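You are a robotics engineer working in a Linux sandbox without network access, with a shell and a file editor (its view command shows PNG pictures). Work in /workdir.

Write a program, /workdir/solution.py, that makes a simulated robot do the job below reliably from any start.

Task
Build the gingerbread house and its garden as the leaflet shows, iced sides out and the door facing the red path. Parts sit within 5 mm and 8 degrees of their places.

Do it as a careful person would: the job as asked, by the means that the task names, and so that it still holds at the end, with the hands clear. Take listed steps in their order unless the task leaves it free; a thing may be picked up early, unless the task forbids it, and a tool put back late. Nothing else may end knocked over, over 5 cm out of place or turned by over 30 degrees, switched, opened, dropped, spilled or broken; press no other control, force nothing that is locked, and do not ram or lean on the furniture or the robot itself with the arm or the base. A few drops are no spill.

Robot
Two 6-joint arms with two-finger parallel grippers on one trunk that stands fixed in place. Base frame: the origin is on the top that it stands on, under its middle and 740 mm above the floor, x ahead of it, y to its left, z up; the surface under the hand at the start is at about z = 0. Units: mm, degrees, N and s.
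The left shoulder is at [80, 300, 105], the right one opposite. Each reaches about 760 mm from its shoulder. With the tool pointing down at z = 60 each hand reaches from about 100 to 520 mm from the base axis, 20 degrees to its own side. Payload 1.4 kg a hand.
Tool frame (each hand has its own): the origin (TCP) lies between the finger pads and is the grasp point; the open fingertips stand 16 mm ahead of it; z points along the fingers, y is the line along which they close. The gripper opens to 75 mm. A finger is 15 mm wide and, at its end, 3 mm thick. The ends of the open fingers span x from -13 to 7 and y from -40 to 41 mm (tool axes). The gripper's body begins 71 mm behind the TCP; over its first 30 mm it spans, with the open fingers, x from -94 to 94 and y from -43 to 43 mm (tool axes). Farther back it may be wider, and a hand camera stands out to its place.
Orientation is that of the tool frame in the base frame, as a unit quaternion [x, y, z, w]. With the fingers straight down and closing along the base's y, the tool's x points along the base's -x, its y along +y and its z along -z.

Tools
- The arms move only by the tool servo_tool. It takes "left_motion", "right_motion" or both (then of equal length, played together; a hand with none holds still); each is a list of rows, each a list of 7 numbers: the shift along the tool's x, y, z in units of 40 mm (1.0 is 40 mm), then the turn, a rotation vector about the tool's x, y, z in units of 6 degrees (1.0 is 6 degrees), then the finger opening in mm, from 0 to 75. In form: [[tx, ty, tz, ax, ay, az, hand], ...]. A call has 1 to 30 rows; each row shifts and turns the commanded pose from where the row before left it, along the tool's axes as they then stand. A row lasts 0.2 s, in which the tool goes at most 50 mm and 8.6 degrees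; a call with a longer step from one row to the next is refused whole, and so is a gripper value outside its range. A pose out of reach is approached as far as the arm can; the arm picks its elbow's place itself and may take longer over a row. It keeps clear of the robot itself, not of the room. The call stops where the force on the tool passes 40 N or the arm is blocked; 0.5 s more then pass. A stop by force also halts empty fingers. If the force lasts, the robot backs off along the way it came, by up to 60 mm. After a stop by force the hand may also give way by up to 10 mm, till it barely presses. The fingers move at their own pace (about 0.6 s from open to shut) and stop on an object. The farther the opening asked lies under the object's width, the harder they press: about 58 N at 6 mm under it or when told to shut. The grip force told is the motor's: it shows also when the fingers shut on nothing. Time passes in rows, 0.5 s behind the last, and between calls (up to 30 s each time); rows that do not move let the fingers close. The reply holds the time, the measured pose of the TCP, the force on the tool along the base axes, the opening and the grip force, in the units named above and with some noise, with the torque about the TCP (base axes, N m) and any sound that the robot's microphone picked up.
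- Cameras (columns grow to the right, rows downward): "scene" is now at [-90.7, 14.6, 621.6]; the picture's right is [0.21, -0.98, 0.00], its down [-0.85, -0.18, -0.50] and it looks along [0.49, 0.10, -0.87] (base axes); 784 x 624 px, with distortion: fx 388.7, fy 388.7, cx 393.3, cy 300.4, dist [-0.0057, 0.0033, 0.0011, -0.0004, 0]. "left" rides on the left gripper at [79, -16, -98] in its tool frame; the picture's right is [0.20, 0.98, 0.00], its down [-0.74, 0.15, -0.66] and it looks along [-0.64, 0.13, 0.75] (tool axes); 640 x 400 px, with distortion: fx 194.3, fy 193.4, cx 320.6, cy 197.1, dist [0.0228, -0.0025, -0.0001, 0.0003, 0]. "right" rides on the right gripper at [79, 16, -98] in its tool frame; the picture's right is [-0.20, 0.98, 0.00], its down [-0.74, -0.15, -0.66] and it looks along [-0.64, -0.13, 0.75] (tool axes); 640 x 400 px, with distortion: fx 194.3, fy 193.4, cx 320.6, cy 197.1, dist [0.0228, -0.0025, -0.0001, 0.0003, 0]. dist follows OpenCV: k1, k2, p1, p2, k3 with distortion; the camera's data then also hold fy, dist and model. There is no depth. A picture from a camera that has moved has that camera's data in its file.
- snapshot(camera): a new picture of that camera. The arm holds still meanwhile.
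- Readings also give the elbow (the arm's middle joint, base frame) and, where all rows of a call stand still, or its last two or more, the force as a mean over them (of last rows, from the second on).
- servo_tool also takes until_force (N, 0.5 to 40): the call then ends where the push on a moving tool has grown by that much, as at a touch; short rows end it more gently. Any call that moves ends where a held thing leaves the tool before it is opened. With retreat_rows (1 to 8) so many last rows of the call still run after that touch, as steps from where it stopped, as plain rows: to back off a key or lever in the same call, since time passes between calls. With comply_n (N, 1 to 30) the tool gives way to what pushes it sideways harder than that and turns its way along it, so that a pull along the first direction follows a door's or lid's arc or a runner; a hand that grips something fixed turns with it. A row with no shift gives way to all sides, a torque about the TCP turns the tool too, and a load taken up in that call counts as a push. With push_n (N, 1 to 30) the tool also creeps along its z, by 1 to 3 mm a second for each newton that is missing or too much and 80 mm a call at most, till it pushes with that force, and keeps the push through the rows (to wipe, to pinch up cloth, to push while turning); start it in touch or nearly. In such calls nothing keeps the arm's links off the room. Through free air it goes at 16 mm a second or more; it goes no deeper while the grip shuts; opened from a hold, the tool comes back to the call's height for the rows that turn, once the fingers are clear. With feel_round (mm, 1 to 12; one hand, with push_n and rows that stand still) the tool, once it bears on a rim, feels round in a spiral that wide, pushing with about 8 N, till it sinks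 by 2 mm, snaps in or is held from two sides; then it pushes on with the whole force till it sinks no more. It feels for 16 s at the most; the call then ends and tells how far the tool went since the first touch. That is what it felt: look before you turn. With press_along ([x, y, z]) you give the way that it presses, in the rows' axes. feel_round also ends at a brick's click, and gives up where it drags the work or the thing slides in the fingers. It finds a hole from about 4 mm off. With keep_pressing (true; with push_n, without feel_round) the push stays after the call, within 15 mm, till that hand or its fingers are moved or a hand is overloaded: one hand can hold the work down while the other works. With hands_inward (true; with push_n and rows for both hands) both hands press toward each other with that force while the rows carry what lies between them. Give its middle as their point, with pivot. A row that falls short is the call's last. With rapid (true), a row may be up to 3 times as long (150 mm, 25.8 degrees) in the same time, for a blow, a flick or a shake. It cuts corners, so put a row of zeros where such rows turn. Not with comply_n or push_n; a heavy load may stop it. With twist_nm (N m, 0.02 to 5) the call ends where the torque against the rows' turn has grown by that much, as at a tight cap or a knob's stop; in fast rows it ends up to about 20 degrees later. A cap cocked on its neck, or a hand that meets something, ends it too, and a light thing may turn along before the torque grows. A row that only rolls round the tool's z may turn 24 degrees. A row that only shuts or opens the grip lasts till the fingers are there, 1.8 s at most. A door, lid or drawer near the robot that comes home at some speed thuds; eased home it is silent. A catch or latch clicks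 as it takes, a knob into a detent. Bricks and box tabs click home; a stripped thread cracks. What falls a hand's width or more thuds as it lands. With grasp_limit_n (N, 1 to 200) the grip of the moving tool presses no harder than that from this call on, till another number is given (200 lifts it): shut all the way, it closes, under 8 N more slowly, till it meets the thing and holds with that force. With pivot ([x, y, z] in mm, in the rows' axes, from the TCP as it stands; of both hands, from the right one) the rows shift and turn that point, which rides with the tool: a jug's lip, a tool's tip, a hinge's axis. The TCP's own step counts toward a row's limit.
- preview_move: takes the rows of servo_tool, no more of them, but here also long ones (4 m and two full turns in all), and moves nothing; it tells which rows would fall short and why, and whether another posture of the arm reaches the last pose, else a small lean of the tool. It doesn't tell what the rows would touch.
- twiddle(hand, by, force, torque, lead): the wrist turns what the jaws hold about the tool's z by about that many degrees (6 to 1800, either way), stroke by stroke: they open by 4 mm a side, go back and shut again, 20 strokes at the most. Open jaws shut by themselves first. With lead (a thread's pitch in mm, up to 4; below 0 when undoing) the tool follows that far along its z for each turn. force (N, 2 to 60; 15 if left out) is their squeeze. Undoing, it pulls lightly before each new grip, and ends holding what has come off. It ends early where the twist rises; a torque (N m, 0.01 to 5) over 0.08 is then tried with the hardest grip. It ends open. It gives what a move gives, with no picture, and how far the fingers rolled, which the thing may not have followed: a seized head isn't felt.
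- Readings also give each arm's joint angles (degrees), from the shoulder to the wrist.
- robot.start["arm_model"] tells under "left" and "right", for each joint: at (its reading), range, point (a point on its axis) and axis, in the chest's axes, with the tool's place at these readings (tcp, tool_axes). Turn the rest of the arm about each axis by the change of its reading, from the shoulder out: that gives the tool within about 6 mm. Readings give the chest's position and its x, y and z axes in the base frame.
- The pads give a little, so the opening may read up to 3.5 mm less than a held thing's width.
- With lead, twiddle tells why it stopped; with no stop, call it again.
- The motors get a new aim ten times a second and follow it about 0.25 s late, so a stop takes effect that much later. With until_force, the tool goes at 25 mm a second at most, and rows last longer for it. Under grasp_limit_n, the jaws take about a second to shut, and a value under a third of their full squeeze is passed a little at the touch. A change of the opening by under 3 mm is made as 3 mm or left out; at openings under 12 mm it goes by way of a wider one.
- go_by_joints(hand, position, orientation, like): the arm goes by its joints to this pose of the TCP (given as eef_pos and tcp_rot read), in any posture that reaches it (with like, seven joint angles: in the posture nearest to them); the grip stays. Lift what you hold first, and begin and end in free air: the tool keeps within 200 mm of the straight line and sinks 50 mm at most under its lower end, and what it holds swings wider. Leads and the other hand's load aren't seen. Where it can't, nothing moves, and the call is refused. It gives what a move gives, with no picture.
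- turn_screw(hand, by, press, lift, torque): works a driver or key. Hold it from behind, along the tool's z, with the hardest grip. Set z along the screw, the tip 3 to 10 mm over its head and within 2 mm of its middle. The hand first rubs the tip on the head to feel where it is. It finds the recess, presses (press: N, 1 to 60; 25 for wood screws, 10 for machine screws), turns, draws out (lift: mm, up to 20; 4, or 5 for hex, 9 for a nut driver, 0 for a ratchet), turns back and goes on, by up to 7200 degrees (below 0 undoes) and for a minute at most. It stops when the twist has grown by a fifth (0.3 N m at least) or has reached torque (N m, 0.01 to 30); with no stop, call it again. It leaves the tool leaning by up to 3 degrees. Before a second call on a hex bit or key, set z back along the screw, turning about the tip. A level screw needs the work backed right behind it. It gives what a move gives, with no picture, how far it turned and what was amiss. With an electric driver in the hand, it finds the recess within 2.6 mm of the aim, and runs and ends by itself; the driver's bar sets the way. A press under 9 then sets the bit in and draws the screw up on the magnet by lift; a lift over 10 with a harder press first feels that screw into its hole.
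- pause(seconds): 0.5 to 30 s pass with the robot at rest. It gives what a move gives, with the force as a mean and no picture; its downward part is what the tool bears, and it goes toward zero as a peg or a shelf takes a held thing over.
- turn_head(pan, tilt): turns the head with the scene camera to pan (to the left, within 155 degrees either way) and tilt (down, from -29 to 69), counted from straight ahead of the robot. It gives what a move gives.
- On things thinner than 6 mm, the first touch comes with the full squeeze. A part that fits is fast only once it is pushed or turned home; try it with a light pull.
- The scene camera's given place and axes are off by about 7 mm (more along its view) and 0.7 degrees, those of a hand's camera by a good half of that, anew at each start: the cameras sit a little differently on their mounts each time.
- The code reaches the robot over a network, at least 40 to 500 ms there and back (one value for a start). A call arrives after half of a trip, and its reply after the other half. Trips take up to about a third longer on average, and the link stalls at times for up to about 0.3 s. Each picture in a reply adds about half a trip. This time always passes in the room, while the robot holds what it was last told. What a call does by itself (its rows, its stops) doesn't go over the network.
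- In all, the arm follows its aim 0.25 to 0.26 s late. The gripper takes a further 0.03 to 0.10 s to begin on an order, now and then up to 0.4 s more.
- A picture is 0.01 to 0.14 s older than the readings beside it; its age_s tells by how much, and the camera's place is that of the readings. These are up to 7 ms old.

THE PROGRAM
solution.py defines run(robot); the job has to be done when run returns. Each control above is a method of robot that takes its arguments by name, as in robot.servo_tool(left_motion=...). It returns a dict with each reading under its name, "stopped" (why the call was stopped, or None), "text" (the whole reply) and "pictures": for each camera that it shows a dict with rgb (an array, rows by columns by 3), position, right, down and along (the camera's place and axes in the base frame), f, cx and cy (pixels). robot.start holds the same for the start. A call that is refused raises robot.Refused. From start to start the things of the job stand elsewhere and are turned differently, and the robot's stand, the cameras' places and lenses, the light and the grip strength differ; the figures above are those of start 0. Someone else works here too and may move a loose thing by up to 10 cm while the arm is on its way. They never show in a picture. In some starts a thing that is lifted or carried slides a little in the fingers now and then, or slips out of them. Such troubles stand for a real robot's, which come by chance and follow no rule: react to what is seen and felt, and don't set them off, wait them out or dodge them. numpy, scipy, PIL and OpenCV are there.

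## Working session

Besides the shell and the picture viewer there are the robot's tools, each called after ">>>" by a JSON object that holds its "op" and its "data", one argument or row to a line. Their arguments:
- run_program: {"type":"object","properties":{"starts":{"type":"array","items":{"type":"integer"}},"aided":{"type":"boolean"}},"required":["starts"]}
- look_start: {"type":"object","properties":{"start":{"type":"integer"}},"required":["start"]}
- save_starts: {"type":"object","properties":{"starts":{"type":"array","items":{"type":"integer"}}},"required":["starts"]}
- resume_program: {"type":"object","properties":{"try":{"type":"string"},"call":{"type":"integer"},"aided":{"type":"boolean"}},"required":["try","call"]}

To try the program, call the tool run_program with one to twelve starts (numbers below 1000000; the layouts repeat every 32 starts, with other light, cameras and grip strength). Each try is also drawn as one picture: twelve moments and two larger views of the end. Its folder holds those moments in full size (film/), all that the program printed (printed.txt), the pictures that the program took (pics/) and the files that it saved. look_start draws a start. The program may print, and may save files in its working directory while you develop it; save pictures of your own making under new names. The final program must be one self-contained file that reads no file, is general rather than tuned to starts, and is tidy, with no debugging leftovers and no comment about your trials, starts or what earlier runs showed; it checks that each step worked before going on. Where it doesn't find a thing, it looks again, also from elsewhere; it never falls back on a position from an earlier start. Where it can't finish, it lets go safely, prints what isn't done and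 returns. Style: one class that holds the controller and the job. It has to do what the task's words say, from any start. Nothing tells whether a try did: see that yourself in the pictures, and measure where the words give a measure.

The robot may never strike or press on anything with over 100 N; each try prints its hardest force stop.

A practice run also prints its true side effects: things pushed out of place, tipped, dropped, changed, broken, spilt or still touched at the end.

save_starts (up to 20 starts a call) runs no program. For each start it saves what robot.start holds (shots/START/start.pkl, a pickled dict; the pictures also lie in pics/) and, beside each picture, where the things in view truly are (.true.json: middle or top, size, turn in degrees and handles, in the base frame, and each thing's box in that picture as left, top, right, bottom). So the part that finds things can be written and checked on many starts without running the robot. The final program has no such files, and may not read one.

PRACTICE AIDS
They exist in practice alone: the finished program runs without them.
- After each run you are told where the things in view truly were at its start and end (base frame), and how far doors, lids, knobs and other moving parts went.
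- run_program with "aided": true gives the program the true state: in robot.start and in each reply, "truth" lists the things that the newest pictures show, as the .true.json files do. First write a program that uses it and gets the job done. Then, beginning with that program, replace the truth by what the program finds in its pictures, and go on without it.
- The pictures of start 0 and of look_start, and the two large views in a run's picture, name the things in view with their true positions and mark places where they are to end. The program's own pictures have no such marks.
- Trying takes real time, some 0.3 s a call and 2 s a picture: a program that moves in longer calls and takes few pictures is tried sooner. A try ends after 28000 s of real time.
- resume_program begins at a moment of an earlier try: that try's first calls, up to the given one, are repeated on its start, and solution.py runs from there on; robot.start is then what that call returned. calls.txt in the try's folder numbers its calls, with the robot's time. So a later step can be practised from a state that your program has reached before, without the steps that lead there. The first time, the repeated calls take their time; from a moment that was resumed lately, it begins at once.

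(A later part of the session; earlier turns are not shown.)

```bash
cd /workdir; cat src/1_*.py src/2_*.py
```

```text
"""Builds the gingerbread house and its garden.

Every thing has a shape, and one Kalman filter holds the poses of all things together with the errors of the
arms and cameras. Pictures feed it by fitting the shapes' edges. Units: mm and degrees; twists are in radians.
"""
import contextlib
import functools
import itertools
from types import SimpleNamespace as Record

import cv2
import numpy as np
from scipy.sparse.csgraph import dijkstra
from scipy.spatial.distance import cdist
from scipy.spatial.transform import Rotation

UP = np.array([0.0, 0.0, 1.0])
DEGREE = np.pi / 180


# ---------------------------------------------------------------- poses (4 x 4 matrices, or stacks of them)

def spin(axis, degrees):
    angle = np.radians(np.asarray(degrees, float))
    i, j = {"x": (1, 2), "y": (2, 0), "z": (0, 1)}[axis]
    pose = np.zeros(angle.shape + (4, 4)) + np.eye(4)
    pose[..., i, i] = pose[..., j, j] = np.cos(angle)
    pose[..., j, i], pose[..., i, j] = np.sin(angle), -np.sin(angle)
    return pose


def shift(x, y, z):
    offset = np.stack(np.broadcast_arrays(x, y, z), -1)
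    pose = np.zeros(offset.shape[:-1] + (4, 4)) + np.eye(4)
    pose[..., :3, 3] = offset
    return pose


def inverse(pose):
    return np.linalg.inv(pose)


def apply(pose, points):
    return points @ np.swapaxes(pose[..., :3, :3], -1, -2) + pose[..., None, :3, 3]


def from_twist(twist):
    pose = shift(*twist[:3])
    pose[:3, :3] = Rotation.from_rotvec(twist[3:]).as_matrix()
    return pose


def to_twist(pose):
    return np.r_[pose[:3, 3], Rotation.from_matrix(pose[:3, :3]).as_rotvec()]


def adjoint(pose):
    matrix = np.kron(np.eye(2), pose[:3, :3])
    matrix[:3, 3:] = np.cross(pose[:3, 3], pose[:3, :3].T).T
    return matrix


def length(vectors):
    return np.linalg.norm(vectors, axis=-1)


def unit(vectors):
    return vectors / (length(vectors)[..., None] + 1e-12)


def dot(a, b):
    return (a * b).sum(-1)


def spread(mm, degrees):
    """The covariance of a twist with these standard deviations."""
    return np.diag(np.r_[np.broadcast_to(mm, 3), np.broadcast_to(degrees, 3) * DEGREE] ** 2)


def turned(covariance, pose):
    """A twist's covariance in the axes of a frame that has this pose."""
    mapping = adjoint(inverse(pose))
    return mapping @ covariance @ mapping.T


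def mismatch(a, b):
    """Distance and angle between two poses."""
    twist = to_twist(inverse(a) @ b)
    return length(twist[:3]), length(twist[3:]) / DEGREE


def aligned(vector):
    """The least rotation that takes z to the vector."""
    axis = np.cross(UP, vector)
    angle = np.arctan2(length(axis), vector[2])
    return from_twist(np.r_[0, 0, 0, unit(axis + [1e-9, 0, 0]) * angle])


# ---------------------------------------------------------------- the arms

SIDES = {"left": 1, "right": -1}
UPPER_ARM, FOREARM, ELBOW_BEND, WRIST, TOOL_OFFSET, TOOL_LENGTH = 264.0, 252.3, 13.77, 74.0, 44.06, 166.3
JOINT_LOW = np.array([-148.0, -88, 2, -88, -88, -118])
JOINT_HIGH = np.array([148.0, 118, 155, 88, 88, 118])
JOINT_REACH = np.array([7.5, 8, 6.5, 4.5, 3.5, 2.2])  # about how far a degree moves the hand
JOINT_AXES = (2, 1, 1, 1, 0, 2)
CAMERA_MOUNTS = {"left": from_twist(np.r_[78.0, -16.7, -98.1, np.radians([-34.35, -27.97, 74.73])]),
                 "right": from_twist(np.r_[78.0, 16.7, -98.1, np.radians([-29.47, -36.26, 96.87])])}
POINT_DOWN = spin("y", 180)


def link_frames(side, joints):
    """The frames of the six links and of the tool."""
    pan, shoulder, elbow, pitch, yaw, roll = np.moveaxis(joints, -1, 0)
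    steps = (shift(60, 300 * side, 105) @ spin("z", pan), shift(20, 0, 0) @ spin("y", shoulder),
             shift(0, 0, UPPER_ARM) @ spin("y", elbow - ELBOW_BEND),
             shift(0, 0, FOREARM) @ spin("y", pitch + ELBOW_BEND),
             shift(0, 0, WRIST) @ spin("x", yaw), spin("z", roll), shift(TOOL_OFFSET, 0, TOOL_LENGTH))
    return list(itertools.accumulate(steps, np.matmul))


def tool_pose(side, joints):
    return link_frames(side, joints)[-1]


def solve_joints(side, pose):
    """Joint angles for tool poses; out of reach the elbow comes out straighter than it can be."""
    wrist = pose[..., :3, :] @ [-TOOL_OFFSET, 0, -TOOL_LENGTH, 1] - [60, 300 * side, 105]
    pan = np.degrees(np.arctan2(wrist[..., 1], wrist[..., 0]))
    hand = spin("z", -pan) @ pose
    lean = np.degrees(np.arctan2(hand[..., 0, 2], hand[..., 2, 2])) % 360
    yaw = -np.degrees(np.arcsin(np.clip(hand[..., 1, 2], -1, 1)))
    roll = np.degrees(np.arctan2(hand[..., 1, 0], hand[..., 1, 1]))
    out = length(wrist[..., :2]) - 20 - WRIST * np.sin(lean * DEGREE)
    up = wrist[..., 2] - WRIST * np.cos(lean * DEGREE)
    cosine = (out ** 2 + up ** 2 - UPPER_ARM ** 2 - FOREARM ** 2) / (2 * UPPER_ARM * FOREARM)
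    bend = np.arccos(np.clip(cosine, -1, 1))
    shoulder = np.degrees(np.arctan2(out, up) - np.arctan2(FOREARM * np.sin(bend), UPPER_ARM + FOREARM * np.cos(bend)))
    elbow = np.degrees(bend) + ELBOW_BEND
    return np.stack([pan, shoulder, elbow, lean - shoulder - elbow, yaw, roll], -1)


def joint_room(joints, bend=12):
    """Degrees to the nearest joint limit, counting an elbow with no more than that bend as one."""
    room = np.minimum(joints - JOINT_LOW, JOINT_HIGH - joints).min(-1)
    return np.minimum(room, joints[..., 2] - ELBOW_BEND - bend)


def joint_twists(side, joints):
    """The twist of the tool in the base frame for one degree of each joint (6 x 6)."""
    frames = link_frames(side, joints)
    axes = np.array([frame[:3, k] for frame, k in zip(frames, JOINT_AXES)]) * DEGREE
    return np.c_[np.cross([frame[:3, 3] for frame in frames[:6]], axes), axes].T


def gravity_torques(side, joints):
    frames = link_frames(side, joints)
    masses = ((1, 1.5, (0, 0, 132)), (2, 1.0, (0, 0, 126)), (3, 0.45, (0, 0, 37)), (4, 0.4, (0, 0, 0)),
              (5, 0.7, (9, 0, 71)))
    torques = np.zeros(6)
    for link, mass, centre in masses:
        for j in range(link + 1):
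            lever = (frames[link] @ np.r_[centre, 1])[:3] - frames[j][:3, 3]
            torques[j] -= 0.00981 * mass * np.cross(lever, UP) @ frames[j][:3, JOINT_AXES[j]]
    return torques


def read_joints(hand, reply):
    """Joint angles from a reply, refined by the more finely given tool position."""
    side, given = SIDES[hand], reply[hand + "_joint angles"]
    joints = np.array([-side * given[0], given[1], given[3], given[4], -side * (given[5] - 90), -side * given[6]])
    position = tool_pose(side, joints)[:3, 3]
    slope = (adjoint(shift(*-position)) @ joint_twists(side, joints))[:3]
    return joints + slope.T @ np.linalg.solve(slope @ slope.T + 4 * np.eye(3), reply[hand + "_eef_pos"] - position)


# Cross-sections of a finger: z, rear x, inner and outer distance from the pad's plane. Its front lies at x = 6.8.
FINGER = np.array([[16, -4.6, 0, 2.5], [4, -15.9, 0, 4.85], [-10.5, -29.9, 1, 7.4], [-30, -47.3, 2.3, 15.4],
                   [-48, -81, 5.6, 23.3], [-66, -94, 5.6, 24.8]])
FINGER_FRONT = 6.8


def finger_balls():
    """Balls (x, y from the pad's plane, z, radius) that fill one finger."""
    balls = []
    for z in (14.7, 11, 6.5, 1, -5.5, -13, -22, -33, -46, -58):
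        rear, outer = (np.interp(-z, -FINGER[:, 0], FINGER[:, k]) for k in (1, 3))
        radius = outer / 2
        count = int((FINGER_FRONT - rear - 2 * radius) / max(1.2 * radius, 4.5)) + 2
        balls += [(x, radius, z, radius) for x in np.linspace(rear + radius, FINGER_FRONT - radius, count)]
    return np.array(balls)


def body_balls(side):
    """Balls (x, y, z, radius) that fill the gripper's housing, its motor and its camera."""
    balls = [(x, y, -78, 7) for x in np.linspace(-87, 4, 9) for y in np.linspace(-36, 36, 7)]
    balls += [(x, y, -65, 7) for x in np.linspace(-87, 4, 9) for y in (-29, 29)]
    balls += [(3, y, -65, 7) for y in np.linspace(-20, 20, 5)]
    balls += [(x, y, -94, 12) for x in (-80, -4) for y in (-24, -8, 8, 24)]
    balls += [(-TOOL_OFFSET, 0, z, 34) for z in (-105, -125, -145, -166)]
    balls += [(x, -16 * side, -114, 14) for x in (5, 25, 45, 65)]
    balls += [(86, -16 * side + y, -107, 19) for y in (-6, 6)]
    return np.array(balls, float)


FINGER_BALLS = finger_balls()
BODY_BALLS = {side: body_balls(side) for side in (1, -1)}
LINK_BALLS = ((1, np.array([[0.0, 0, z, 42] for z in np.linspace(40, 230, 6)] + [[0, 0, UPPER_ARM, 55]])),
              (2, np.array([[x, 0.0, z, 42] for x, z in zip(np.linspace(-45, -5, 6), np.linspace(40, 215, 6))])),
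              (3, np.array([[0.0, 0, z, 44] for z in (0, 37, 74)])))
# The room that the robot keeps for a hand when it guards against meeting itself.
HAND_BOUNDS = np.array([[x, s * y, z, radius] for s in (1, -1) for x, y, z, radius in
                        ((-5, 28, 5, 26), (0, 42, -50, 30), (-72, 40, -64, 36), (-44, 0, -125, 42), (82, 10, -112, 26))], float)
POLE_BALLS = np.array([[-0.25 * z, 0, z, 34] for z in range(0, 330, 40)] + [[0, 0, z, 52] for z in (-8, 140, 180)])
BASE_BALLS = np.array([[x, 300 * side + y, -6.0, 12] for side in (1, -1) for x in (35, 55, 75, 88)
                       for y in range(-90, 91, 15)] + [[60, 300 * side, z, 54] for side in (1, -1) for z in (35, 90)])


def hand_balls(side, opening):
    finger = FINGER_BALLS + [0, opening / 2, 0, 0]
    return np.vstack([finger, finger * [1, -1, 1, 1], BODY_BALLS[side]])


def carried(pose, balls):
    centres = apply(pose, balls[:, :3])
    return np.concatenate([centres, np.broadcast_to(balls[:, 3:], centres.shape[:-1] + (1,))], -1)


def link_balls(side, joints):
    frames = link_frames(side, joints)
    return np.concatenate([carried(frames[link], balls) for link, balls in LINK_BALLS], -2)


def fold_gap(side, joints, balls):
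    """The least gap between the arm's two long links and these balls, which ride on the tool."""
    frames, gaps = link_frames(side, joints), []
    for link, reach, radius, near in ((1, UPPER_ARM, 40, balls), (2, FOREARM, 56, balls[balls[:, 2] > -120])):
        centres = apply(inverse(frames[link]) @ frames[-1], near[:, :3])
        gaps.append((length(centres - np.clip(centres, 0, reach) * UP) - radius - near[:, 3]).min(-1))
    return np.minimum(*gaps)


# ---------------------------------------------------------------- shapes

# An edge sample shows: only in silhouette; also as a fold; always as a step of colour; as a white line;
# or only in silhouette, on a round face.
OUTLINE, FOLD, MARK, LINE, ROUND = range(5)
EDGE = np.dtype([("point", float, 3), ("along", float, 3), ("face", float, 3), ("flank", float, 3),
                 ("out", float, 3), ("kind", int), ("colour", int), ("step", float)])
# Weights on log red, green and blue whose sum is higher inside a thing of that colour than around it.
CONTRASTS = {"white": (0, 0, 0.6), "black": (-0.25, -0.25, -0.25), "wood": (0.3, 0.3, 0.3), "ginger": (2, -2, 0),
             "green": (-1, 1, 0), "red": (1, -1, 0), "orange": (1.6, -0.9, -0.5), "yellow": (-0.6, 1.5, -0.8),
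             "purple": (0, -0.8, 0.8), "pink": (0, -1, 1.2), "grey": (-0.2, 0, 0.2)}
CONTRAST_WEIGHTS = np.array(list(CONTRASTS.values()))
UPRIGHT = spin("x", 90)
CELL, RIM = 0.5, 16.0


def edge_samples(point, along, face, flank, kind, colour, step, out=None):
    edges = np.zeros(len(point), EDGE)
    edges["point"], edges["along"], edges["face"], edges["flank"] = point, along, face, flank
    edges["out"] = unit(edges["face"] + edges["flank"]) if out is None else out
    edges["kind"], edges["colour"], edges["step"] = kind, list(CONTRASTS).index(colour), step
    return edges


def moved_edges(pose, edges):
    edges = edges.copy()
    edges["point"] = apply(pose, edges["point"])
    for name in ("along", "face", "flank", "out"):
        edges[name] = edges[name] @ pose[:3, :3].T
    return edges


def trace(line, step, closed=True):
    """Points along a flat polyline, with their directions and right-hand normals."""
    line = np.c_[np.asarray(line, float), np.zeros(len(line))]
    points, directions = [], []
    for a, b in zip(line, np.roll(line, -1, 0) if closed else line[1:]):
        count = max(1, round(length(b - a) / step))
        points.append(a + np.outer((np.arange(count) + 0.5) / count, b - a))
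        directions.append(np.tile(unit(b - a), (count, 1)))
    return np.vstack(points), np.vstack(directions), np.cross(np.vstack(directions), UP)


def box(x, y, width, height, radius=0):
    signs = np.array([(1, 1), (-1, 1), (-1, -1), (1, -1)])
    centres = [x, y] + signs * [width / 2 - radius, height / 2 - radius]
    if not radius:
        return centres
    return np.vstack([arc(*centre, radius, 90 * k, 90 * k + 90, 5) for k, centre in enumerate(centres)])


def arc(x, y, radius, start=0, end=345, count=24):
    angles = np.radians(np.linspace(start, end, count))
    return np.c_[x + radius * np.cos(angles), y + radius * np.sin(angles)]


def mirrored(half):
    """The whole outline from its right half, given from the bottom up."""
    half = np.asarray(half, float)
    return np.vstack([half, (half * [-1, 1])[::-1][half[::-1, 0] > 0]])


def distance_field(outline, holes=()):
    corner = outline.min(0) - RIM
    size = np.ceil((outline.max(0) + RIM - corner) / CELL).astype(int)
    mask = np.zeros(size[::-1], np.uint8)
    for value, line in [(1, outline)] + [(0, hole) for hole in holes]:
        cv2.fillPoly(mask, [np.round((line - corner) / CELL * 16).astype(np.int32)], value, shift=4)
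    inside, outside = (cv2.distanceTransform(m, cv2.DIST_L2, 5) for m in (mask, 1 - mask))
    return corner, (outside - np.maximum(inside - 1, 0)) * CELL


def prism(outline, low, high, colour, holes=(), bevel=0.0, step=2.0):
    """An outline drawn out along z. With a bevel, the holes' upper rims are chamfered and dark inside."""
    outline, edges = np.asarray(outline, float), []
    for line in [outline] + ([] if bevel else [hole[::-1] for hole in holes]):
        points, along, out = trace(line, step)
        edges += [edge_samples(points + UP * z, along, UP * sign, out, FOLD, colour, step)
                  for z, sign in ((high, 1), (low, -1))]
        corners = np.c_[line, np.zeros(len(line))]
        after = np.cross(unit(np.roll(corners, -1, 0) - corners), UP)
        before = np.roll(after, 1, 0)
        sharp = np.cross(before, after)[:, 2] > 0.5
        count = max(2, round((high - low) / step))
        edges += [edge_samples(corners[sharp] + UP * z, UP, before[sharp], after[sharp], FOLD, colour, step)
                  for z in np.linspace(low + 1.2, high - 1.2, count)]
    for hole in holes if bevel else ():
        points, along, out = trace(hole[::-1], step)
        slope = unit(out + UP)
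        edges += [edge_samples(points + UP * high - out * bevel, along, UP, slope, OUTLINE, colour, step),
                  edge_samples(points + UP * (high - bevel), along, slope, out, MARK, colour, step, out)]
    corner, field = distance_field(outline, holes)
    return [Record(frame=np.eye(4), corner=corner, field=field, span=(low, high))], np.concatenate(edges)


def lathe(profile, colour):
    """A profile of (radius, z), given from the bottom up, turned about z."""
    profile = np.asarray(profile, float)
    points, along, out = trace(profile, 2.0, closed=False)
    normals = np.cross(unit(np.diff(np.c_[profile, np.zeros(len(profile))], axis=0)), UP)
    rims = np.c_[profile, np.zeros(len(profile))][1:-1]
    kinds = np.where(dot(normals[:-1], normals[1:]) < 0.8, FOLD, ROUND)
    side = edge_samples(points, along, out @ spin("y", 7.5)[:3, :3], out @ spin("y", -7.5)[:3, :3], ROUND, colour, 2.0)
    rings = edge_samples(rims, UP, normals[:-1], normals[1:], kinds, colour, rims[:, 0] * 15 * DEGREE)
    edges = [moved_edges(spin("z", angle) @ UPRIGHT, np.concatenate([side, rings])) for angle in range(0, 360, 15)]
    corner, field = distance_field(mirrored(profile))
    return [Record(frame=np.eye(4), corner=corner, field=field, span=None)], np.concatenate(edges)


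def icing(lines, z):
    """White lines on the face at z, which looks away from z = 0."""
    traces = [trace(line, 2.5, closed=False) for line in lines]
    face = UP * np.sign(z)
    return [], np.concatenate([edge_samples(p + UP * z, t, face, face, LINE, "white", 2.5, n) for p, t, n in traces])


def shape(*pieces, frame=np.eye(4)):
    """Joins pieces (solids, edges), all moved by frame."""
    solids = [Record(**{**vars(solid), "frame": solid.frame @ inverse(frame)}) for piece in pieces for solid in piece[0]]
    edges = moved_edges(frame, np.concatenate([piece[1] for piece in pieces]))
    body = edges["point"][edges["kind"] != LINE]
    hull = body[np.sort(np.unique(np.round(body / 6), axis=0, return_index=True)[1])]
    return Record(solids=solids, edges=edges, hull=hull, low=body.min(0), high=body.max(0))


def surface_distance(form, points):
    """Signed distance of points, given in the shape's frame, from its surface."""
    nearest = np.full(points.shape[:-1], np.inf)
    for solid in form.solids:
        local = apply(solid.frame, points)
        flat = local[..., :2] if solid.span else np.stack([length(local[..., :2]), local[..., 2]], -1)
        cells = (flat - solid.corner) / CELL
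        inner = np.clip(cells, 0, np.array(solid.field.shape[::-1]) - 1)
        index = (inner + 0.5).astype(int)
        distance = solid.field[index[..., 1], index[..., 0]] + length(cells - inner) * CELL
        if solid.span:
            beyond = np.maximum(solid.span[0] - local[..., 2], local[..., 2] - solid.span[1])
            distance = np.where((distance > 0) & (beyond > 0), np.hypot(distance, beyond), np.maximum(distance, beyond))
        nearest = np.minimum(nearest, distance)
    return nearest


def blocks_sight(form, eye, points, depth):
    """Which points the shape hides from the eye (all in its frame); the sight line has to run that deep in it."""
    rays = eye - points
    reach = length(rays)
    rays = rays / reach[:, None] + 1e-9
    ends = (np.stack([form.low - 1, form.high + 1])[:, None] - points) / rays
    enter, leave = np.maximum(ends.min(0).max(1), 1.8), np.minimum(ends.max(0).min(1), reach)
    crossing = np.flatnonzero(enter < leave)
    hidden = np.zeros(len(points), bool)
    if len(crossing):
        ranges = np.linspace(enter[crossing], leave[crossing], 14)
        hidden[crossing] = surface_distance(form, points[crossing] + ranges[..., None] * rays[crossing]).min(0) < -depth
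    return hidden


def window(x, z, size):
    h = size / 2
    return [[(x + k, z - h), (x + k, z + h)] for k in (-h, 0, h)] + [[(x - h, z + k), (x + h, z + k)] for k in (-h, 0, h)]


def plate(half, colour, lines=(), both_sides=True):
    """A biscuit standing in the x-z plane with its shoulders at z = 0; its iced side looks along -y."""
    iced = [icing(lines, z) for z in ((3.3, -3.3) if both_sides else (3.3,)) if len(lines)]
    return shape(prism(mirrored(half), -3, 3, colour), *iced, frame=UPRIGHT)


def jaw_shape(opening):
    """The edges of both fingers' front halves, in the tool frame."""
    z, rear, inner, outer = FINGER[:5].T
    front = np.full(5, FINGER_FRONT)
    corners = [np.c_[x, y + opening / 2, z] for x, y in ((rear, inner), (front, inner), (front, outer), (rear, outer))]
    edges = []
    for k in range(4):
        ring = [corner[k:k + 2] for corner in corners]
        normals = [unit(np.cross(b[0] - a[0], a[0] - a[1])) for a, b in zip(ring, ring[1:] + ring[:1])]
        for j in range(3):
            points = np.linspace(*ring[j], 11)[1:-1]
            edges.append(edge_samples(points, unit(points[1] - points[0]), normals[j - 1], normals[j], OUTLINE, "black", 2))
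    tip = np.linspace(corners[1][0], corners[2][0], 5)[1:-1]
    edges = np.concatenate(edges + [edge_samples(tip, (0, 1, 0), UP, (1, 0, 0), FOLD, "black", 2)])
    return shape(([], edges), ([], moved_edges(np.diag([1.0, -1, 1, 1]), edges)))


TAB, PEG = 11.0, 11.0
BOARD_TOP, TRAY_TOP = 18.0, 16.0
RIDGE, PEG_FROM_RIDGE = 115.0, 47.0
GABLE_X, WALL_X, WALL_Y, FRONT_X = (88.9, -30.0), 29.45, 51.7, -88.9
TREE_X, TREE_Y, FENCE_Y = -50.7, 106.5, 52.4
LOLLIPOP_HOLES = {"orange": (76.5, 108.0), "red": (21.7, 108.1)}
GUMDROP_HOLES = {"green": (84.0, -110.1), "purple": (44.1, -110.1), "yellow": (4.2, -110.1)}
BALL, LOLLIPOP_TIP, GUMDROP_HALF = 12.5, 55.5, 14.5


def board_shape():
    slots = [box(x, 0, 7.6, 72) for x in GABLE_X] + [box(FRONT_X, 0, 7.6, 22)]
    for s in (1, -1):
        slots += [box(WALL_X, s * WALL_Y, 62, 7.6), box(TREE_X, s * TREE_Y, 7.6, 26), box(FRONT_X, s * FENCE_Y, 7.6, 36)]
    slots += [arc(x, y, 3.6, 0, 330, 12) for x, y in LOLLIPOP_HOLES.values()]
    slots += [arc(x, y, 9.5) for x, y in GUMDROP_HOLES.values()]
    solids, edges = prism(box(0, 0, 211, 275, 15), -BOARD_TOP, 0, "white", slots, bevel=1.0, step=2.5)
    rim = np.maximum(np.abs(edges["point"][:, 0]) - 100, np.abs(edges["point"][:, 1]) - 130) > 0
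    edges["kind"][rim], edges["step"][rim] = OUTLINE, 0.8
    stripes = [trace(box(x, 0, 9, 18), 3) for x in (-46, -60, -74)]
    path = np.concatenate([edge_samples(p, t, UP, UP, MARK, "red", 3, n) for p, t, n in stripes])
    return shape((solids, edges), ([], path))


def gable_shape(windows, door):
    peg = [(8.3, 0), (8.3, 7), (6, PEG), (-6, PEG), (-8.3, 7), (-8.3, 0)]
    peg = [(0.7071 * (PEG_FROM_RIDGE + a + b), RIDGE - 0.7071 * (PEG_FROM_RIDGE + a - b)) for a, b in peg]
    half = [(35, -TAB), (35, 0), (55, 0), (55, RIDGE - 55), *peg, (0, RIDGE)]
    eaves = [(x - 9.3 * k, z + 9.3 * k) for k in range(5) for x, z in ((46.3, 59.0), (41.6, 59.8))] + [(0, 105)]
    lines = [line for spot in windows for line in window(*spot)] + [mirrored(eaves)]
    if door:
        lines.append([(15.5, 3), *arc(0, 28.3, 15.5, 0, 180, 7), (-15.5, 3)])
    return plate(half, "ginger", lines, both_sides=False)


def roof_shape():
    """Lies in the x-y plane with its long side along y, and its knob's foot at the origin."""
    y = np.linspace(-72, 72, 61)
    waves = [np.c_[s * (x + 2.9 * np.cos(y * 2 * np.pi / 19.3)), y] for x in (18.8, 36) for s in (1, -1)]
    return shape(prism(box(0, 0, 94, 158, 5), -6, 0, "ginger", [box(0, s * 59.5, 18, 9) for s in (1, -1)], step=3),
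                 lathe([(0, -1), (11, -1), (11, 17.5), (10.2, 18.6), (0, 18.6)], "pink"), icing(waves, 0.3))


def lollipop_shape(colour):
    """Stands along z, with the middle of its ball at the origin."""
    return shape(lathe(arc(0, 0, BALL, -90, 90, 13).clip([0, -99]), colour), lathe([(3.1, -LOLLIPOP_TIP), (3.1, -BALL)], "grey"))


def gumdrop_shape(colour):
    return shape(lathe([(0, -14.5), (8, -14.5), (9, -13.5), (9, 5.2), (8.5, 9.3), (7, 12.6), (4.7, 14.1), (0, 14.5)], colour))


def pair(line):
    return [line, np.multiply(line, (-1, 1))]


def boughs(*spots):
    return [[(x - 4.5, z + 1.3), (x, z - 1.3), (x + 4.5, z + 1.3)] for x, z in spots]


SHAPES = {
    "board": board_shape(),
    "tray": shape(prism(box(0, 0, 300, 256, 10), -TRAY_TOP, 0, "wood", step=8)),
    "wall": plate([(30, -TAB), (30, 0), (55.5, 0), (55.5, 59)], "ginger",
                  window(25.2, 28.9, 23) + window(-25.2, 28.9, 23) + [[(5.3 * k, 8.2 - 3.4 * (k % 2)) for k in range(-9, 10)]],
                  both_sides=False),
    "back gable": gable_shape([(0, 38.6, 32.8)], door=False),
    "front gable": gable_shape([(0, 71, 17.4), (34.3, 30.8, 17.4), (-34.3, 30.8, 17.4)], door=True),
    "lower tree": plate([(12, -TAB), (12, 0), (28, 0), (28, 5), (19, 21.6), (22.3, 21.6), (13.3, 42), (16.3, 42),
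                         (11, 58.3), (5.7, 58.3), (4.1, 54.5), (4.1, 30)], "green",
                        boughs((12, 26.8), (-12, 26.8)) + pair([(22, 8.7), (12.3, 6.7), (6.5, 9.7)])),
    "upper tree": plate([(4.1, 30.8), (4.1, 3), (6, 0), (28, 0), (28, 6), (18.6, 22.3), (22.3, 22.3), (13.3, 42.7),
                         (16.5, 42.7), (7.8, 62.3), (10.3, 62.3), (0, 82)], "green",
                        boughs((12, 27), (-12, 27), (0, 66))),
    "fence": plate([(17, -TAB), (17, 0), (24, 0), (24, 26), (18, 34.3), (12, 26.5), (6, 34.3), (0, 26.5)], "ginger",
                   [[(x, 4), (x, 28.5)] for x in (-18, -6, 6, 18)] + [[(-22, 14), (22, 14)]]),
    "man": plate([(10, -TAB), (10, 0), (15.5, 0), (16, 5), (9.3, 19), (9.3, 24), (17.5, 23.5), (20, 28), (17, 33.5),
                  *arc(0, 44.5, 9.2, -50, 90, 8).clip([0, 0])], "ginger",
                 pair([(16, 24.5), (16, 31)]) + pair([(0, 39.6), (2.2, 39.8), (4.4, 42)])),
    "roof": roof_shape(),
    "leaflet": shape(prism([(0, 0), (300, 0), (300, 275), (158, 275)], -226, 226, "white", step=30), frame=UPRIGHT),
    "basket": shape(prism(box(0, 0, 280, 360), 0, 85, "white", step=30)),
    "cloths": shape(prism(box(0, 0, 260, 300), 0, 55, "white", step=30)),
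    "candy stick": shape(lathe([(0, -75), (4.5, -75), (6, -73), (6, 73), (4.5, 75), (0, 75)], "white")),
    **{colour + " lollipop": lollipop_shape(colour) for colour in LOLLIPOP_HOLES},
    **{colour + " gumdrop": gumdrop_shape(colour) for colour in GUMDROP_HOLES},
}

# What each tray holds, in the tray's frame.
STOCK = {
    "rack": [(form, shift(85, y, 0)) for form, y in (("front gable", 96), ("back gable", 32), ("wall", -32), ("wall", -96))],
    "tray": [("lower tree", shift(112, 96, 0)), ("lower tree", shift(112, 32, 0)), ("upper tree", shift(112, -32, -12)),
             ("upper tree", shift(112, -96, -12)), ("fence", shift(36, 96, 0)), ("fence", shift(36, 32, 0)),
             ("man", shift(36, -32, 0)), ("purple gumdrop", shift(-40, 32, 14.5)), ("green gumdrop", shift(-40, -32, 14.5)),
             ("candy stick", shift(-110, 0, 10) @ UPRIGHT)],
}
# What stands around the work, in the frame of the garden's tray.
SURROUNDINGS = {"leaflet": shift(168, 295, -TRAY_TOP), "basket": shift(40, -440, -TRAY_TOP),
                "cloths": shift(-235, -430, -TRAY_TOP)}


def group(members):
    """One shape from several (shape, pose)."""
    moved = [shape((form.solids, form.edges), frame=pose) for form, pose in members]
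    return shape(*((form.solids, form.edges) for form in moved))
```

```bash
cd /workdir; cat src/3_*.py src/4_*.py
```

```text
# ---------------------------------------------------------------- pictures

CHANNEL_MIX = np.array([[0.33, 0.33, 0.33], [1.3, -1.3, 0], [0, 0.5, -0.5]], np.float32)
OUTLINE_BIAS = 0.35  # pixels by which a whole outline may look too wide or too narrow
HAND_LENS = dict(focal=np.full(2, 194.0), centre=np.array([320, 200]), distortion=np.zeros(5), size=np.array([640, 400]))


def make_view(picture, camera):
    image = cv2.GaussianBlur(np.asarray(picture["rgb"], np.float32), (0, 0), 0.6)
    focal = np.array([picture["f"], picture.get("fy", picture["f"])])
    return Record(camera=camera, image=image, log=np.log(cv2.GaussianBlur(image, (0, 0), 0.6) + 12), maps={},
                  focal=focal, centre=np.array([picture["cx"], picture["cy"]]), size=np.array(image.shape[1::-1]),
                  distortion=np.asarray(picture.get("dist", np.zeros(5)), float))


def halved(view):
    """The view at half its resolution, for things that fill it."""
    if "half" not in view.maps:
        picture = dict(rgb=cv2.resize(view.image, None, fx=0.5, fy=0.5, interpolation=cv2.INTER_AREA), dist=view.distortion,
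                       **dict(zip(("f", "fy", "cx", "cy"), np.r_[view.focal, view.centre - 0.5] / 2)))
        view.maps["half"] = make_view(picture, view.camera)
    return view.maps["half"]


def picture_pose(picture):
    pose = shift(*picture["position"])
    pose[:3, :3] = Rotation.from_matrix(np.transpose([picture[k] for k in ("right", "down", "along")])).as_matrix()
    return pose


def project(view, points):
    x, y = np.moveaxis(np.clip(points[..., :2] / np.maximum(points[..., 2:], 1e-3), -2.4, 2.4), -1, 0)
    k1, k2, p1, p2, k3 = view.distortion
    r = x * x + y * y
    gain = 1 + r * (k1 + r * (k2 + r * k3))
    bent = [x * gain + 2 * p1 * x * y + p2 * (r + 2 * x * x), y * gain + p1 * (r + 2 * y * y) + 2 * p2 * x * y]
    return np.stack(bent, -1) * view.focal + view.centre


def sight_lines(view, pixels):
    matrix = np.array([[view.focal[0], 0, view.centre[0]], [0, view.focal[1], view.centre[1]], [0, 0, 1]])
    flat = cv2.undistortPoints(np.asarray(pixels, float).reshape(-1, 1, 2), matrix, view.distortion).reshape(-1, 2)
    return np.c_[flat, np.ones(len(flat))]


def in_picture(view, points, border=5):
    pixels = project(view, points)
    inside = (pixels > border) & (pixels < view.size - 1 - border)
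    return inside.all(-1) & (points[..., 2] > 25)


def sample(image, pixels):
    return cv2.remap(image, pixels.astype(np.float32), None, cv2.INTER_LINEAR, borderMode=cv2.BORDER_REPLICATE)


def linearise(view, pose, edges):
    """Pixels of edge samples, their outward normals, their pixels per mm, and the pixels' slopes by the twist."""
    points = apply(pose, edges["point"])
    pixels = project(view, points)
    slopes = np.stack([project(view, points + 0.1 * axis) - pixels for axis in pose[:3, :3].T], -1) / 0.1
    along, out = (np.einsum("nij,nj->ni", slopes, edges[name]) for name in ("along", "out"))
    normals = unit(along[:, ::-1] * [1, -1])
    normals *= np.where(dot(normals, out) < 0, -1, 1)[:, None]
    return pixels, normals, length(along), np.concatenate([slopes, np.cross(edges["point"][:, None], slopes)], -1)


def facing_edges(view, pose, edges, most):
    """The edge samples that a camera could see, spread evenly over the picture; silhouettes become OUTLINE."""
    sight = inverse(pose)[:3, 3] - edges["point"]
    scale = view.focal[0] / length(sight)
    sight = unit(sight)
    face, flank, kind = dot(edges["face"], sight), dot(edges["flank"], sight), edges["kind"]
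    silhouette = (face > 0) != (flank > 0)
    shows = np.select([kind == MARK, kind == LINE, kind == FOLD],
                      [face > 0.02, face * scale > 0.3, silhouette | (np.minimum(face, flank) * scale > 0.45)], silhouette)
    shows &= in_picture(view, apply(pose, edges["point"]))
    edges, sight, silhouette = edges[shows], sight[shows], silhouette[shows]
    smooth = edges["kind"] == ROUND
    edges["along"][smooth] = unit(np.cross(edges["out"][smooth], sight[smooth]))
    edges["kind"][silhouette | (edges["kind"] == MARK)] = OUTLINE
    share = np.minimum(linearise(view, pose, edges)[2] * edges["step"] / 2.5, 1)
    share *= min(1, most / (share.sum() + 1))
    return edges[np.diff(np.floor(np.cumsum(share)), prepend=0) > 0]


def gradient(image):
    return np.stack([cv2.Sobel(image, -1, 1, 0), cv2.Sobel(image, -1, 0, 1)], -1) / 8


def response_map(view, key, blur):
    """Two channels per pixel: a colour's unit gradient, the doubled direction of any edge, or white lines."""
    if (key, blur) not in view.maps:
        if blur:
            response = cv2.GaussianBlur(response_map(view, key, 0), (0, 0), blur)
        elif key == "line":
            ridge = cv2.morphologyEx(view.log[..., 2].copy(), cv2.MORPH_TOPHAT, np.ones((7, 7), np.uint8))
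            ridge = 1.3 * ridge ** 2 / (ridge ** 2 + 0.1) - 0.15
            response = np.dstack([ridge, ridge])
        elif key == "any":
            gx, gy = np.moveaxis(gradient(view.log @ CHANNEL_MIX.T), -1, 0)
            xx, yy, xy = dot(gx, gx), dot(gy, gy), dot(gx, gy)
            response = np.dstack([xx - yy, 2 * xy]) / (xx + yy + 0.05 ** 2)[..., None]
        else:
            slope = gradient(view.log @ CONTRAST_WEIGHTS[key].astype(np.float32))
            response = slope / np.sqrt(dot(slope, slope) + 0.07 ** 2)[..., None]
        view.maps[key, blur] = response
    return view.maps[key, blur]


def edge_score(view, edges, normals, pixels, blur):
    """The mean response at the pixels (guesses x samples x 2) for each guess."""
    kind = edges["kind"]
    doubled = np.c_[normals[:, 0] ** 2 - normals[:, 1] ** 2, 2 * normals[:, 0] * normals[:, 1]]
    groups = [("any", kind != LINE, 0.45 * doubled), ("line", kind == LINE, np.full_like(normals, 0.5))]
    groups += [(c, (kind == OUTLINE) & (edges["colour"] == c), -0.7 * normals) for c in np.unique(edges["colour"])]
    score = np.zeros(len(pixels))
    for key, chosen, weights in groups:
        if chosen.any():
            values = sample(response_map(view, key, blur), pixels[:, chosen])
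            score += values.reshape(len(pixels), -1) @ weights[chosen].ravel().astype(np.float32)
    return score / len(edges)


def search_edges(view, pose, root, edges, random):
    """A coarse-to-fine random search for the best state; the twist is root @ state, the prior a unit Gaussian."""
    best, elite = np.zeros(6), np.zeros((1, 6))
    blur, first = None, True
    while blur != 0.7:
        pixels, normals, _, slopes = linearise(view, pose @ from_twist(root @ best), edges)
        slopes = slopes @ root
        _, gains, axes = np.linalg.svd(np.einsum("ni,nij->nj", normals, slopes), full_matrices=False)
        gains /= np.sqrt(len(edges))
        if blur is None:
            blur = next((b for b in (5.6, 2.8, 1.4) if gains[0] > 2.2 * b), 0.7)
        else:
            blur /= 2
        for reach in (2.0, 1.0):
            width = np.minimum(0.5, reach * blur / (gains + 1e-6)) / 2 if not first else np.full(6, 1.2)
            guesses = elite[random.integers(len(elite), size=1500 if first else 500)]
            guesses = np.vstack([elite, guesses + random.normal(size=guesses.shape) * width @ axes])
            moved = (guesses - best) @ slopes.reshape(-1, 6).T + pixels.ravel()
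            scores = edge_score(view, edges, normals, moved.reshape(len(guesses), -1, 2), blur)
            elite = guesses[np.argsort(0.004 * dot(guesses, guesses) / (0.3 + blur) - scores)[:12]]
            first = False
        best = elite[0]
    return best


def measure_edges(view, edges, pixels, normals, reach):
    """Offset along its normal and strength (0 to 1) of the likeliest edge near each sample."""
    steps = np.arange(-7, 7.1, 0.5)
    lines = pixels[:, None] + steps[:, None] * normals[:, None]
    profile = np.mean([sample(view.image, lines + k * (normals[:, ::-1] * [1, -1])[:, None]) for k in (-1, 0, 1)], 0)
    profile = profile / (profile[:, 9:-9].mean(1, keepdims=True) + 12)
    beside = {k: profile[:, 6 + k:len(steps) - 6 + k] for k in range(-6, 7)}
    slope = beside[1] - beside[-1]
    signed = -dot(slope, CONTRAST_WEIGHTS[edges["colour"]][:, None])
    unsigned = length(slope @ CHANNEL_MIX.T)
    outline = np.maximum(signed, 0) + 0.6 * unsigned * np.clip(1.6 + signed / (0.5 * unsigned + 0.02), 0.1, 1)
    ridge = sum(beside[0] + beside[1] / 2 + beside[-1] / 2 - beside[k] - beside[-k] for k in (3, 6))[..., 1:].mean(-1) / 7
    kind = edges["kind"][:, None]
    response = np.select([kind == OUTLINE, kind == LINE], [outline, np.maximum(ridge, 0)], 0.6 * unsigned)
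    before, here, after = response[:, :-2], response[:, 1:-1], response[:, 2:]
    offsets = steps[7:-7] + 0.25 * np.clip((after - before) / np.maximum(2 * here - before - after, 1e-6), -1, 1)
    strength = here ** 2 / (here ** 2 + 0.05 ** 2) * ((here >= before) & (here > after))
    choice = np.arange(len(edges)), np.argmax(strength * here ** 0.3 * np.exp(-0.5 * (offsets / reach) ** 2), 1)
    return offsets[choice], strength[choice]


def fit_edges(view, pose, root, visible, strains, random):
    """Fits a shape, seen at about this pose, to the picture; visible(pose) gives the edge samples in sight. The
    shape may be off by about each of the strains (3 x 3)."""
    edges = visible(pose)
    if len(edges) < 12:
        return None
    state = np.r_[search_edges(view, pose, root, edges[::len(edges) // 160 + 1], random), np.zeros(len(strains) + 1)]
    for step, reach in enumerate((2.0, 1.5, 1.2, 1.0, 1.0)):
        now = pose @ from_twist(root @ state[:6])
        if step in (0, 2):
            edges = visible(now)
            if len(edges) < 12:
                return None
        pixels, normals, _, slopes = linearise(view, now, edges)
        slopes = np.einsum("ni,nij->nj", normals, slopes)
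        faults = np.c_[OUTLINE_BIAS * (edges["kind"] == OUTLINE), dot(edges["point"] @ strains, slopes[:, :3]).T]
        offsets, strength = measure_edges(view, edges, pixels + normals * (faults @ state[6:, None]), normals, reach)
        share = np.where(edges["kind"] == FOLD, 0.5, 1.0)
        white, change = np.c_[slopes @ root, faults], 0 * state
        for _ in range(3):
            weights = share * strength / (1 + ((offsets - white @ change) / (0.6 * reach)) ** 2) ** 2
            weights *= min(1, 50 / len(edges)) / 0.4 ** 2
            change = np.linalg.solve(white.T * weights @ white + np.eye(len(state)), white.T @ (weights * offsets) - state)
        state = state + change
    hits = strength * np.exp(-0.5 * ((offsets - white @ change) / 0.7) ** 2)
    shared = slopes.T * weights @ faults
    information = slopes.T * weights @ slopes
    information -= shared @ np.linalg.solve(faults.T * weights @ faults + np.eye(len(strains) + 1), shared.T)
    return Record(twist=root @ state[:6], information=information, edges=edges, hits=hits, faults=state[6:],
                  quality=share @ hits / share.sum(), evidence=share @ (hits - 0.4) - 0.25 * state @ state)


# Log ratios of red to green and of green to blue, in white light.
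TINTS = {"yellow": (0.23, 1.15), "orange": (0.56, 0.84), "red": (1.08, 0.04), "pink": (0.43, -0.13),
         "green": (-0.6, 0.56), "purple": (0.56, -0.66), "ginger": (0.48, 0.38), "table": (0.3, 0.54),
         "knot": (0.36, 0.7), "tray": (0.24, 0.34), "white": (0, 0), "cream": (0.14, 0.14)}


def tinted(view, tint):
    """A mask of the pixels that have that tint."""
    if "tints" not in view.maps:
        ratios = -np.diff(np.log(view.image / view.camera.white + 0.05), axis=-1)
        view.maps["tints"] = cdist(ratios.reshape(-1, 2) * [1.6, 1], np.array(list(TINTS.values())) * [1.6, 1]).argmin(1)
    mask = (view.maps["tints"] == list(TINTS).index(tint)).reshape(view.image.shape[:2]).astype(np.uint8)
    return cv2.morphologyEx(cv2.morphologyEx(mask, cv2.MORPH_OPEN, np.ones((2, 2))), cv2.MORPH_CLOSE, np.ones((5, 5)))


def blobs(view, tint):
    """Middles and areas, in pixels, of the patches of that tint."""
    _, _, stats, middles = cv2.connectedComponentsWithStats(tinted(view, tint))
    return middles[1:], stats[1:, cv2.CC_STAT_AREA]


def behind_balls(eye, points, balls):
    rays = points - eye
    centres = balls[:, :3] - eye
    nearest = np.clip(unit(rays) @ centres.T, 0, length(rays)[:, None] - 1)
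    gaps = dot(centres, centres) - 2 * nearest * (unit(rays) @ centres.T) + nearest ** 2
    return (gaps < (balls[:, 3] + 0.6) ** 2).any(1)


# ---------------------------------------------------------------- the parts: how they are held, lie and fit

FLIPS = spin("z", [0, 180])
SPINS = spin("z", np.arange(0, 360, 15))
END_OVER_END = spin("x", 180)
GRIP_FORCE = 15.0
HOLE_DEPTH = 11.0
CAMERA_SIGHT = np.array([-0.6, 0, 0.8])  # from a hand's camera to its fingertips
# Offsets in a part's x and y that are tried in turn till it goes in.
NUDGES = [(0, 0), (0, 0), (0, 0), (2, 0), (-2, 0), (0, 1.6), (0, -1.6), (4, 0), (-4, 0)]
SPIRAL = arc(0, 0, 1, 0, 1050, 36) * np.r_[np.linspace(0.8, 4, 32), 3, 2, 1, 0][:, None]
NUDGES_ACROSS = [(0, y) for y in (0, 0, -1.2, 1.2, 0, -0.6, 0.6, -2.4, 2.4, -1.8, 1.8)]


def grasps(spot, turns, depth, width, pinch, cost=0.0, unfit=0.0):
    """Tool poses in the part's frame. The pads meet the part at the spot, that far along the tool's z, and bring
    the pinch points (given from the spot) into the middle between them. A grasp costs more for seating the part if
    it is unfit for that."""
    return [Record(pose=shift(*spot) @ turn @ flip @ POINT_DOWN @ shift(1, 0, -depth), width=width, cost=cost, unfit=unfit,
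                   pinch=np.add(spot, pinch)) for turn in turns for flip in FLIPS]


def tilts(low, high, step=10):
    return spin("y", np.arange(low, high + 1, step))


def kind(form, holds, turns, rests, tint, patch, mark=(0, 0, 0), feet=((0, 0, 0),), **more):
    """Turns leave the part looking the same. Rests are its poses on a flat top, below the mark, which is the middle
    of a patch (mm2) of that tint. Its seat bears it at the feet, and may be a tight fit, with more leeway along some
    of the part's axes. The wobble is by how many degrees the part may turn any way in the jaws."""
    def fits(grasp):
        balls = carried(grasp.pose, hand_balls(1, grasp.width + 3))
        return (surface_distance(SHAPES[form], balls[:, :3]) > balls[:, 3]).all()
    fields = dict(grasps=list(filter(fits, holds)), turns=turns, rests=rests, tint=tint, patch=patch, wobble=0.0,
                  mark=np.array(mark, float), feet=np.array(feet, float), tight=False, leeway=1.0, nudges=NUDGES)
    return Record(**{**fields, **more})


def plate_kind(form, heights, tint, patch, edgewise=()):
    """Is taken by its faces at these heights, or by its edges at some (height, width)."""
    faces, edges = [(10, 0, 0), (-10, 0, 0), (0, 0, 10)], [(0, 0, -6), (0, 0, 6)]
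    holds = [grasp for rank, z in enumerate(heights) for grasp in
             grasps((0, 0, z), tilts(-60, 60, 5), 10.5 if form == "upper tree" else 8, 6, faces, rank / 2)]
    holds += [grasp for z, width in edgewise
              for grasp in grasps((0, 0, z), spin("z", 90) @ tilts(-60, 60, 5), 9, width, edges, 3)]
    middle = 0.55 * SHAPES[form].low[2] + 0.45 * SHAPES[form].high[2]
    rests = shift(0, 0, 3) @ spin("x", [90, -90]) @ shift(0, 0, -middle)
    return kind(form, holds, FLIPS[:1] if "wall" in form or "gable" in form else FLIPS, rests, tint, patch, (0, 0, middle))


def lollipop_kind(colour):
    """The stick would break in the jaws, so it is held by the ball, which should not hide the stick."""
    holds = [grasp for slant in (0, 20, -20, 40, -40, 55, -55) for depth, cost in ((7.5, 0), (11, 2.5)) for grasp in
             grasps((0, 0, 0), spin("x", slant) @ tilts(0, 130), depth, 2 * BALL, [(0, 0, 0)], cost + abs(slant) / 20)]
    for grasp in holds:
        grasp.unfit = 25 * (-grasp.pose[2, :3] @ CAMERA_SIGHT > 0.87)
    return kind(colour + " lollipop", holds, SPINS, [shift(0, 0, BALL) @ spin("y", 80.2)], colour, 480,
                feet=[(0, 0, HOLE_DEPTH - LOLLIPOP_TIP)], wobble=4.0, tight=True, nudges=[(0, 0)] * 5)


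def gumdrop_kind(colour):
    axis = [(0, 0, -5), (0, 0, 5)]
    holds = [grasp for z, depth, cost in ((3, 9, 0), (3, 11, 0.3), (5, 11.5, 0.8), (5, 13, 2))
             for grasp in grasps((0, 0, z), tilts(0, 130), depth, 18, axis, cost)]
    holds += grasps((0, 0, 0), [UPRIGHT], 11, 2 * GUMDROP_HALF, [(0, 0, 0)], 3)
    rests = [shift(0, 0, GUMDROP_HALF), shift(0, 0, 9) @ spin("y", 90)]
    return kind(colour + " gumdrop", holds, SPINS, rests, colour, 380, wobble=1.0)


def roof_kind():
    """The grip narrows the whole panel, so its slots meet the pegs only if the jaws close across it."""
    holds = [grasp for tilt, depth in ((0, 9), (15, 10), (-15, 10), (30, 11), (-30, 11)) for turn in range(-90, 90, 15)
             for grasp in grasps((0, 0, 11), [spin("z", 90 + turn) @ spin("y", tilt)], depth, 22, [(0, 0, -6), (0, 0, 6)],
                                 abs(tilt) / 30, {0: 0, 15: 2, 30: 25}.get(abs(turn), np.inf))]
    return kind("roof", holds, FLIPS, [shift(0, 0, 6)], "pink", 560, (0, 0, 10), [(0, 59.5, 0), (0, -59.5, 0)],
                wobble=1.5, tight=True, leeway=np.array([3.0, 1, 1]), nudges=NUDGES_ACROSS)


def stick_kind():
    holds = grasps((0, 0, 0), tilts(45, 135, 5), 12.5, 12, [(0, 0, -8), (0, 0, 8)])
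    turns = np.concatenate([SPINS, END_OVER_END @ SPINS])
    return kind("candy stick", holds, turns, [shift(0, 0, 6) @ spin("y", 90)], "red", 100, feet=[(0, 0, 50), (0, 0, -50)])


KINDS = {
    "wall": plate_kind("wall", (44,), "ginger", 6000),
    "back gable": plate_kind("back gable", (90, 76, 62), "ginger", 9000),
    "front gable": plate_kind("front gable", (90, 76, 62), "ginger", 8000),
    "lower tree": plate_kind("lower tree", (32, 44), "green", 2000),
    "upper tree": plate_kind("upper tree", (69,), "green", 2000),
    "fence": plate_kind("fence", (19,), "ginger", 1400, [(17, 48)]),
    "man": plate_kind("man", (30, 42), "ginger", 1400, [(44.5, 18.4), (28, 40)]),
    "roof": roof_kind(),
    "candy stick": stick_kind(),
    **{colour + " lollipop": lollipop_kind(colour) for colour in LOLLIPOP_HOLES},
    **{colour + " gumdrop": gumdrop_kind(colour) for colour in GUMDROP_HOLES},
}
LOOSE = ["roof", "roof", "red lollipop", "orange lollipop", "yellow gumdrop"]


def station(parent, pose, depth=0.0, way=UP, aside=(0, 0, 0), **more):
    """A place for a part. It comes out along the way, is free after that depth, and then also moves aside. The place
    needs other seats to be filled; with an anchor, it shifts with that point of their parts."""
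    fields = dict(parent=parent, pose=pose, depth=depth, way=np.asarray(way, float), aside=np.asarray(aside, float),
                  needs=[], anchor=None, toll=0.0, part=None)
    return Record(**{**fields, **more})


def leaflet_seats(board):
    """The parts' places on the board, in the leaflet's order."""
    seats = {}

    def add(name, form, pose, depth=TAB, **more):
        seats[name] = station(board, pose, depth, name=name, form=form, **more)

    for hand, side in SIDES.items():
        add(hand + " wall", "wall", shift(WALL_X, side * WALL_Y, 0) @ spin("z", 90 + 90 * side))
    for name, x, side in zip(("back gable", "front gable"), GABLE_X, (1, -1)):
        add(name, name, shift(x, 0, 0) @ spin("z", 90 * side), aside=(0.6 * side, 0, 0))
    for colour, (x, y) in LOLLIPOP_HOLES.items():
        add(colour + " lollipop", colour + " lollipop", shift(x, y, LOLLIPOP_TIP - HOLE_DEPTH), HOLE_DEPTH)
    for colour, (x, y) in GUMDROP_HOLES.items():
        add(colour + " gumdrop", colour + " gumdrop", shift(x, y, GUMDROP_HALF - HOLE_DEPTH), HOLE_DEPTH)
    house = [seats[name] for name in ("left wall", "right wall", "back gable", "front gable")]
    for hand, side in SIDES.items():
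        slope = shift(WALL_X, 0, RIDGE) @ spin("x", -45 * side)
        add(hand + " roof panel", "roof", slope @ shift(0, side * PEG_FROM_RIDGE, 6) @ spin("z", 90), PEG,
            way=slope[:3, 2], needs=house)
    add("candy stick", "candy stick", shift(WALL_X, 0, RIDGE + 8.5) @ spin("y", 90), 0,
        needs=[seats[hand + " roof panel"] for hand in SIDES], anchor=0 * UP)
    for hand, side in SIDES.items():
        add(hand + " lower tree half", "lower tree", shift(TREE_X, side * TREE_Y, 0) @ spin("z", 90))
    for hand, side in SIDES.items():
        add(hand + " upper tree half", "upper tree", shift(TREE_X, side * TREE_Y, 0), 58,
            needs=[seats[hand + " lower tree half"]], anchor=45 * UP)
    for hand, side in SIDES.items():  # The fences go in leaning a little, so that the hand clears the roof.
        add(hand + " fence", "fence", shift(FRONT_X - 0.4, side * FENCE_Y, 0) @ spin("y", -3.5) @ spin("z", 90))
    add("gingerbread man", "man", shift(FRONT_X, 0, 0) @ spin("z", 90))
    return list(seats.values())


# Whose empty seats a part may stand in while it is taken anew; by default those of its own form.
LODGINGS = {"wall": ("wall", "back gable", "front gable"), "back gable": ("front gable",)}
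```

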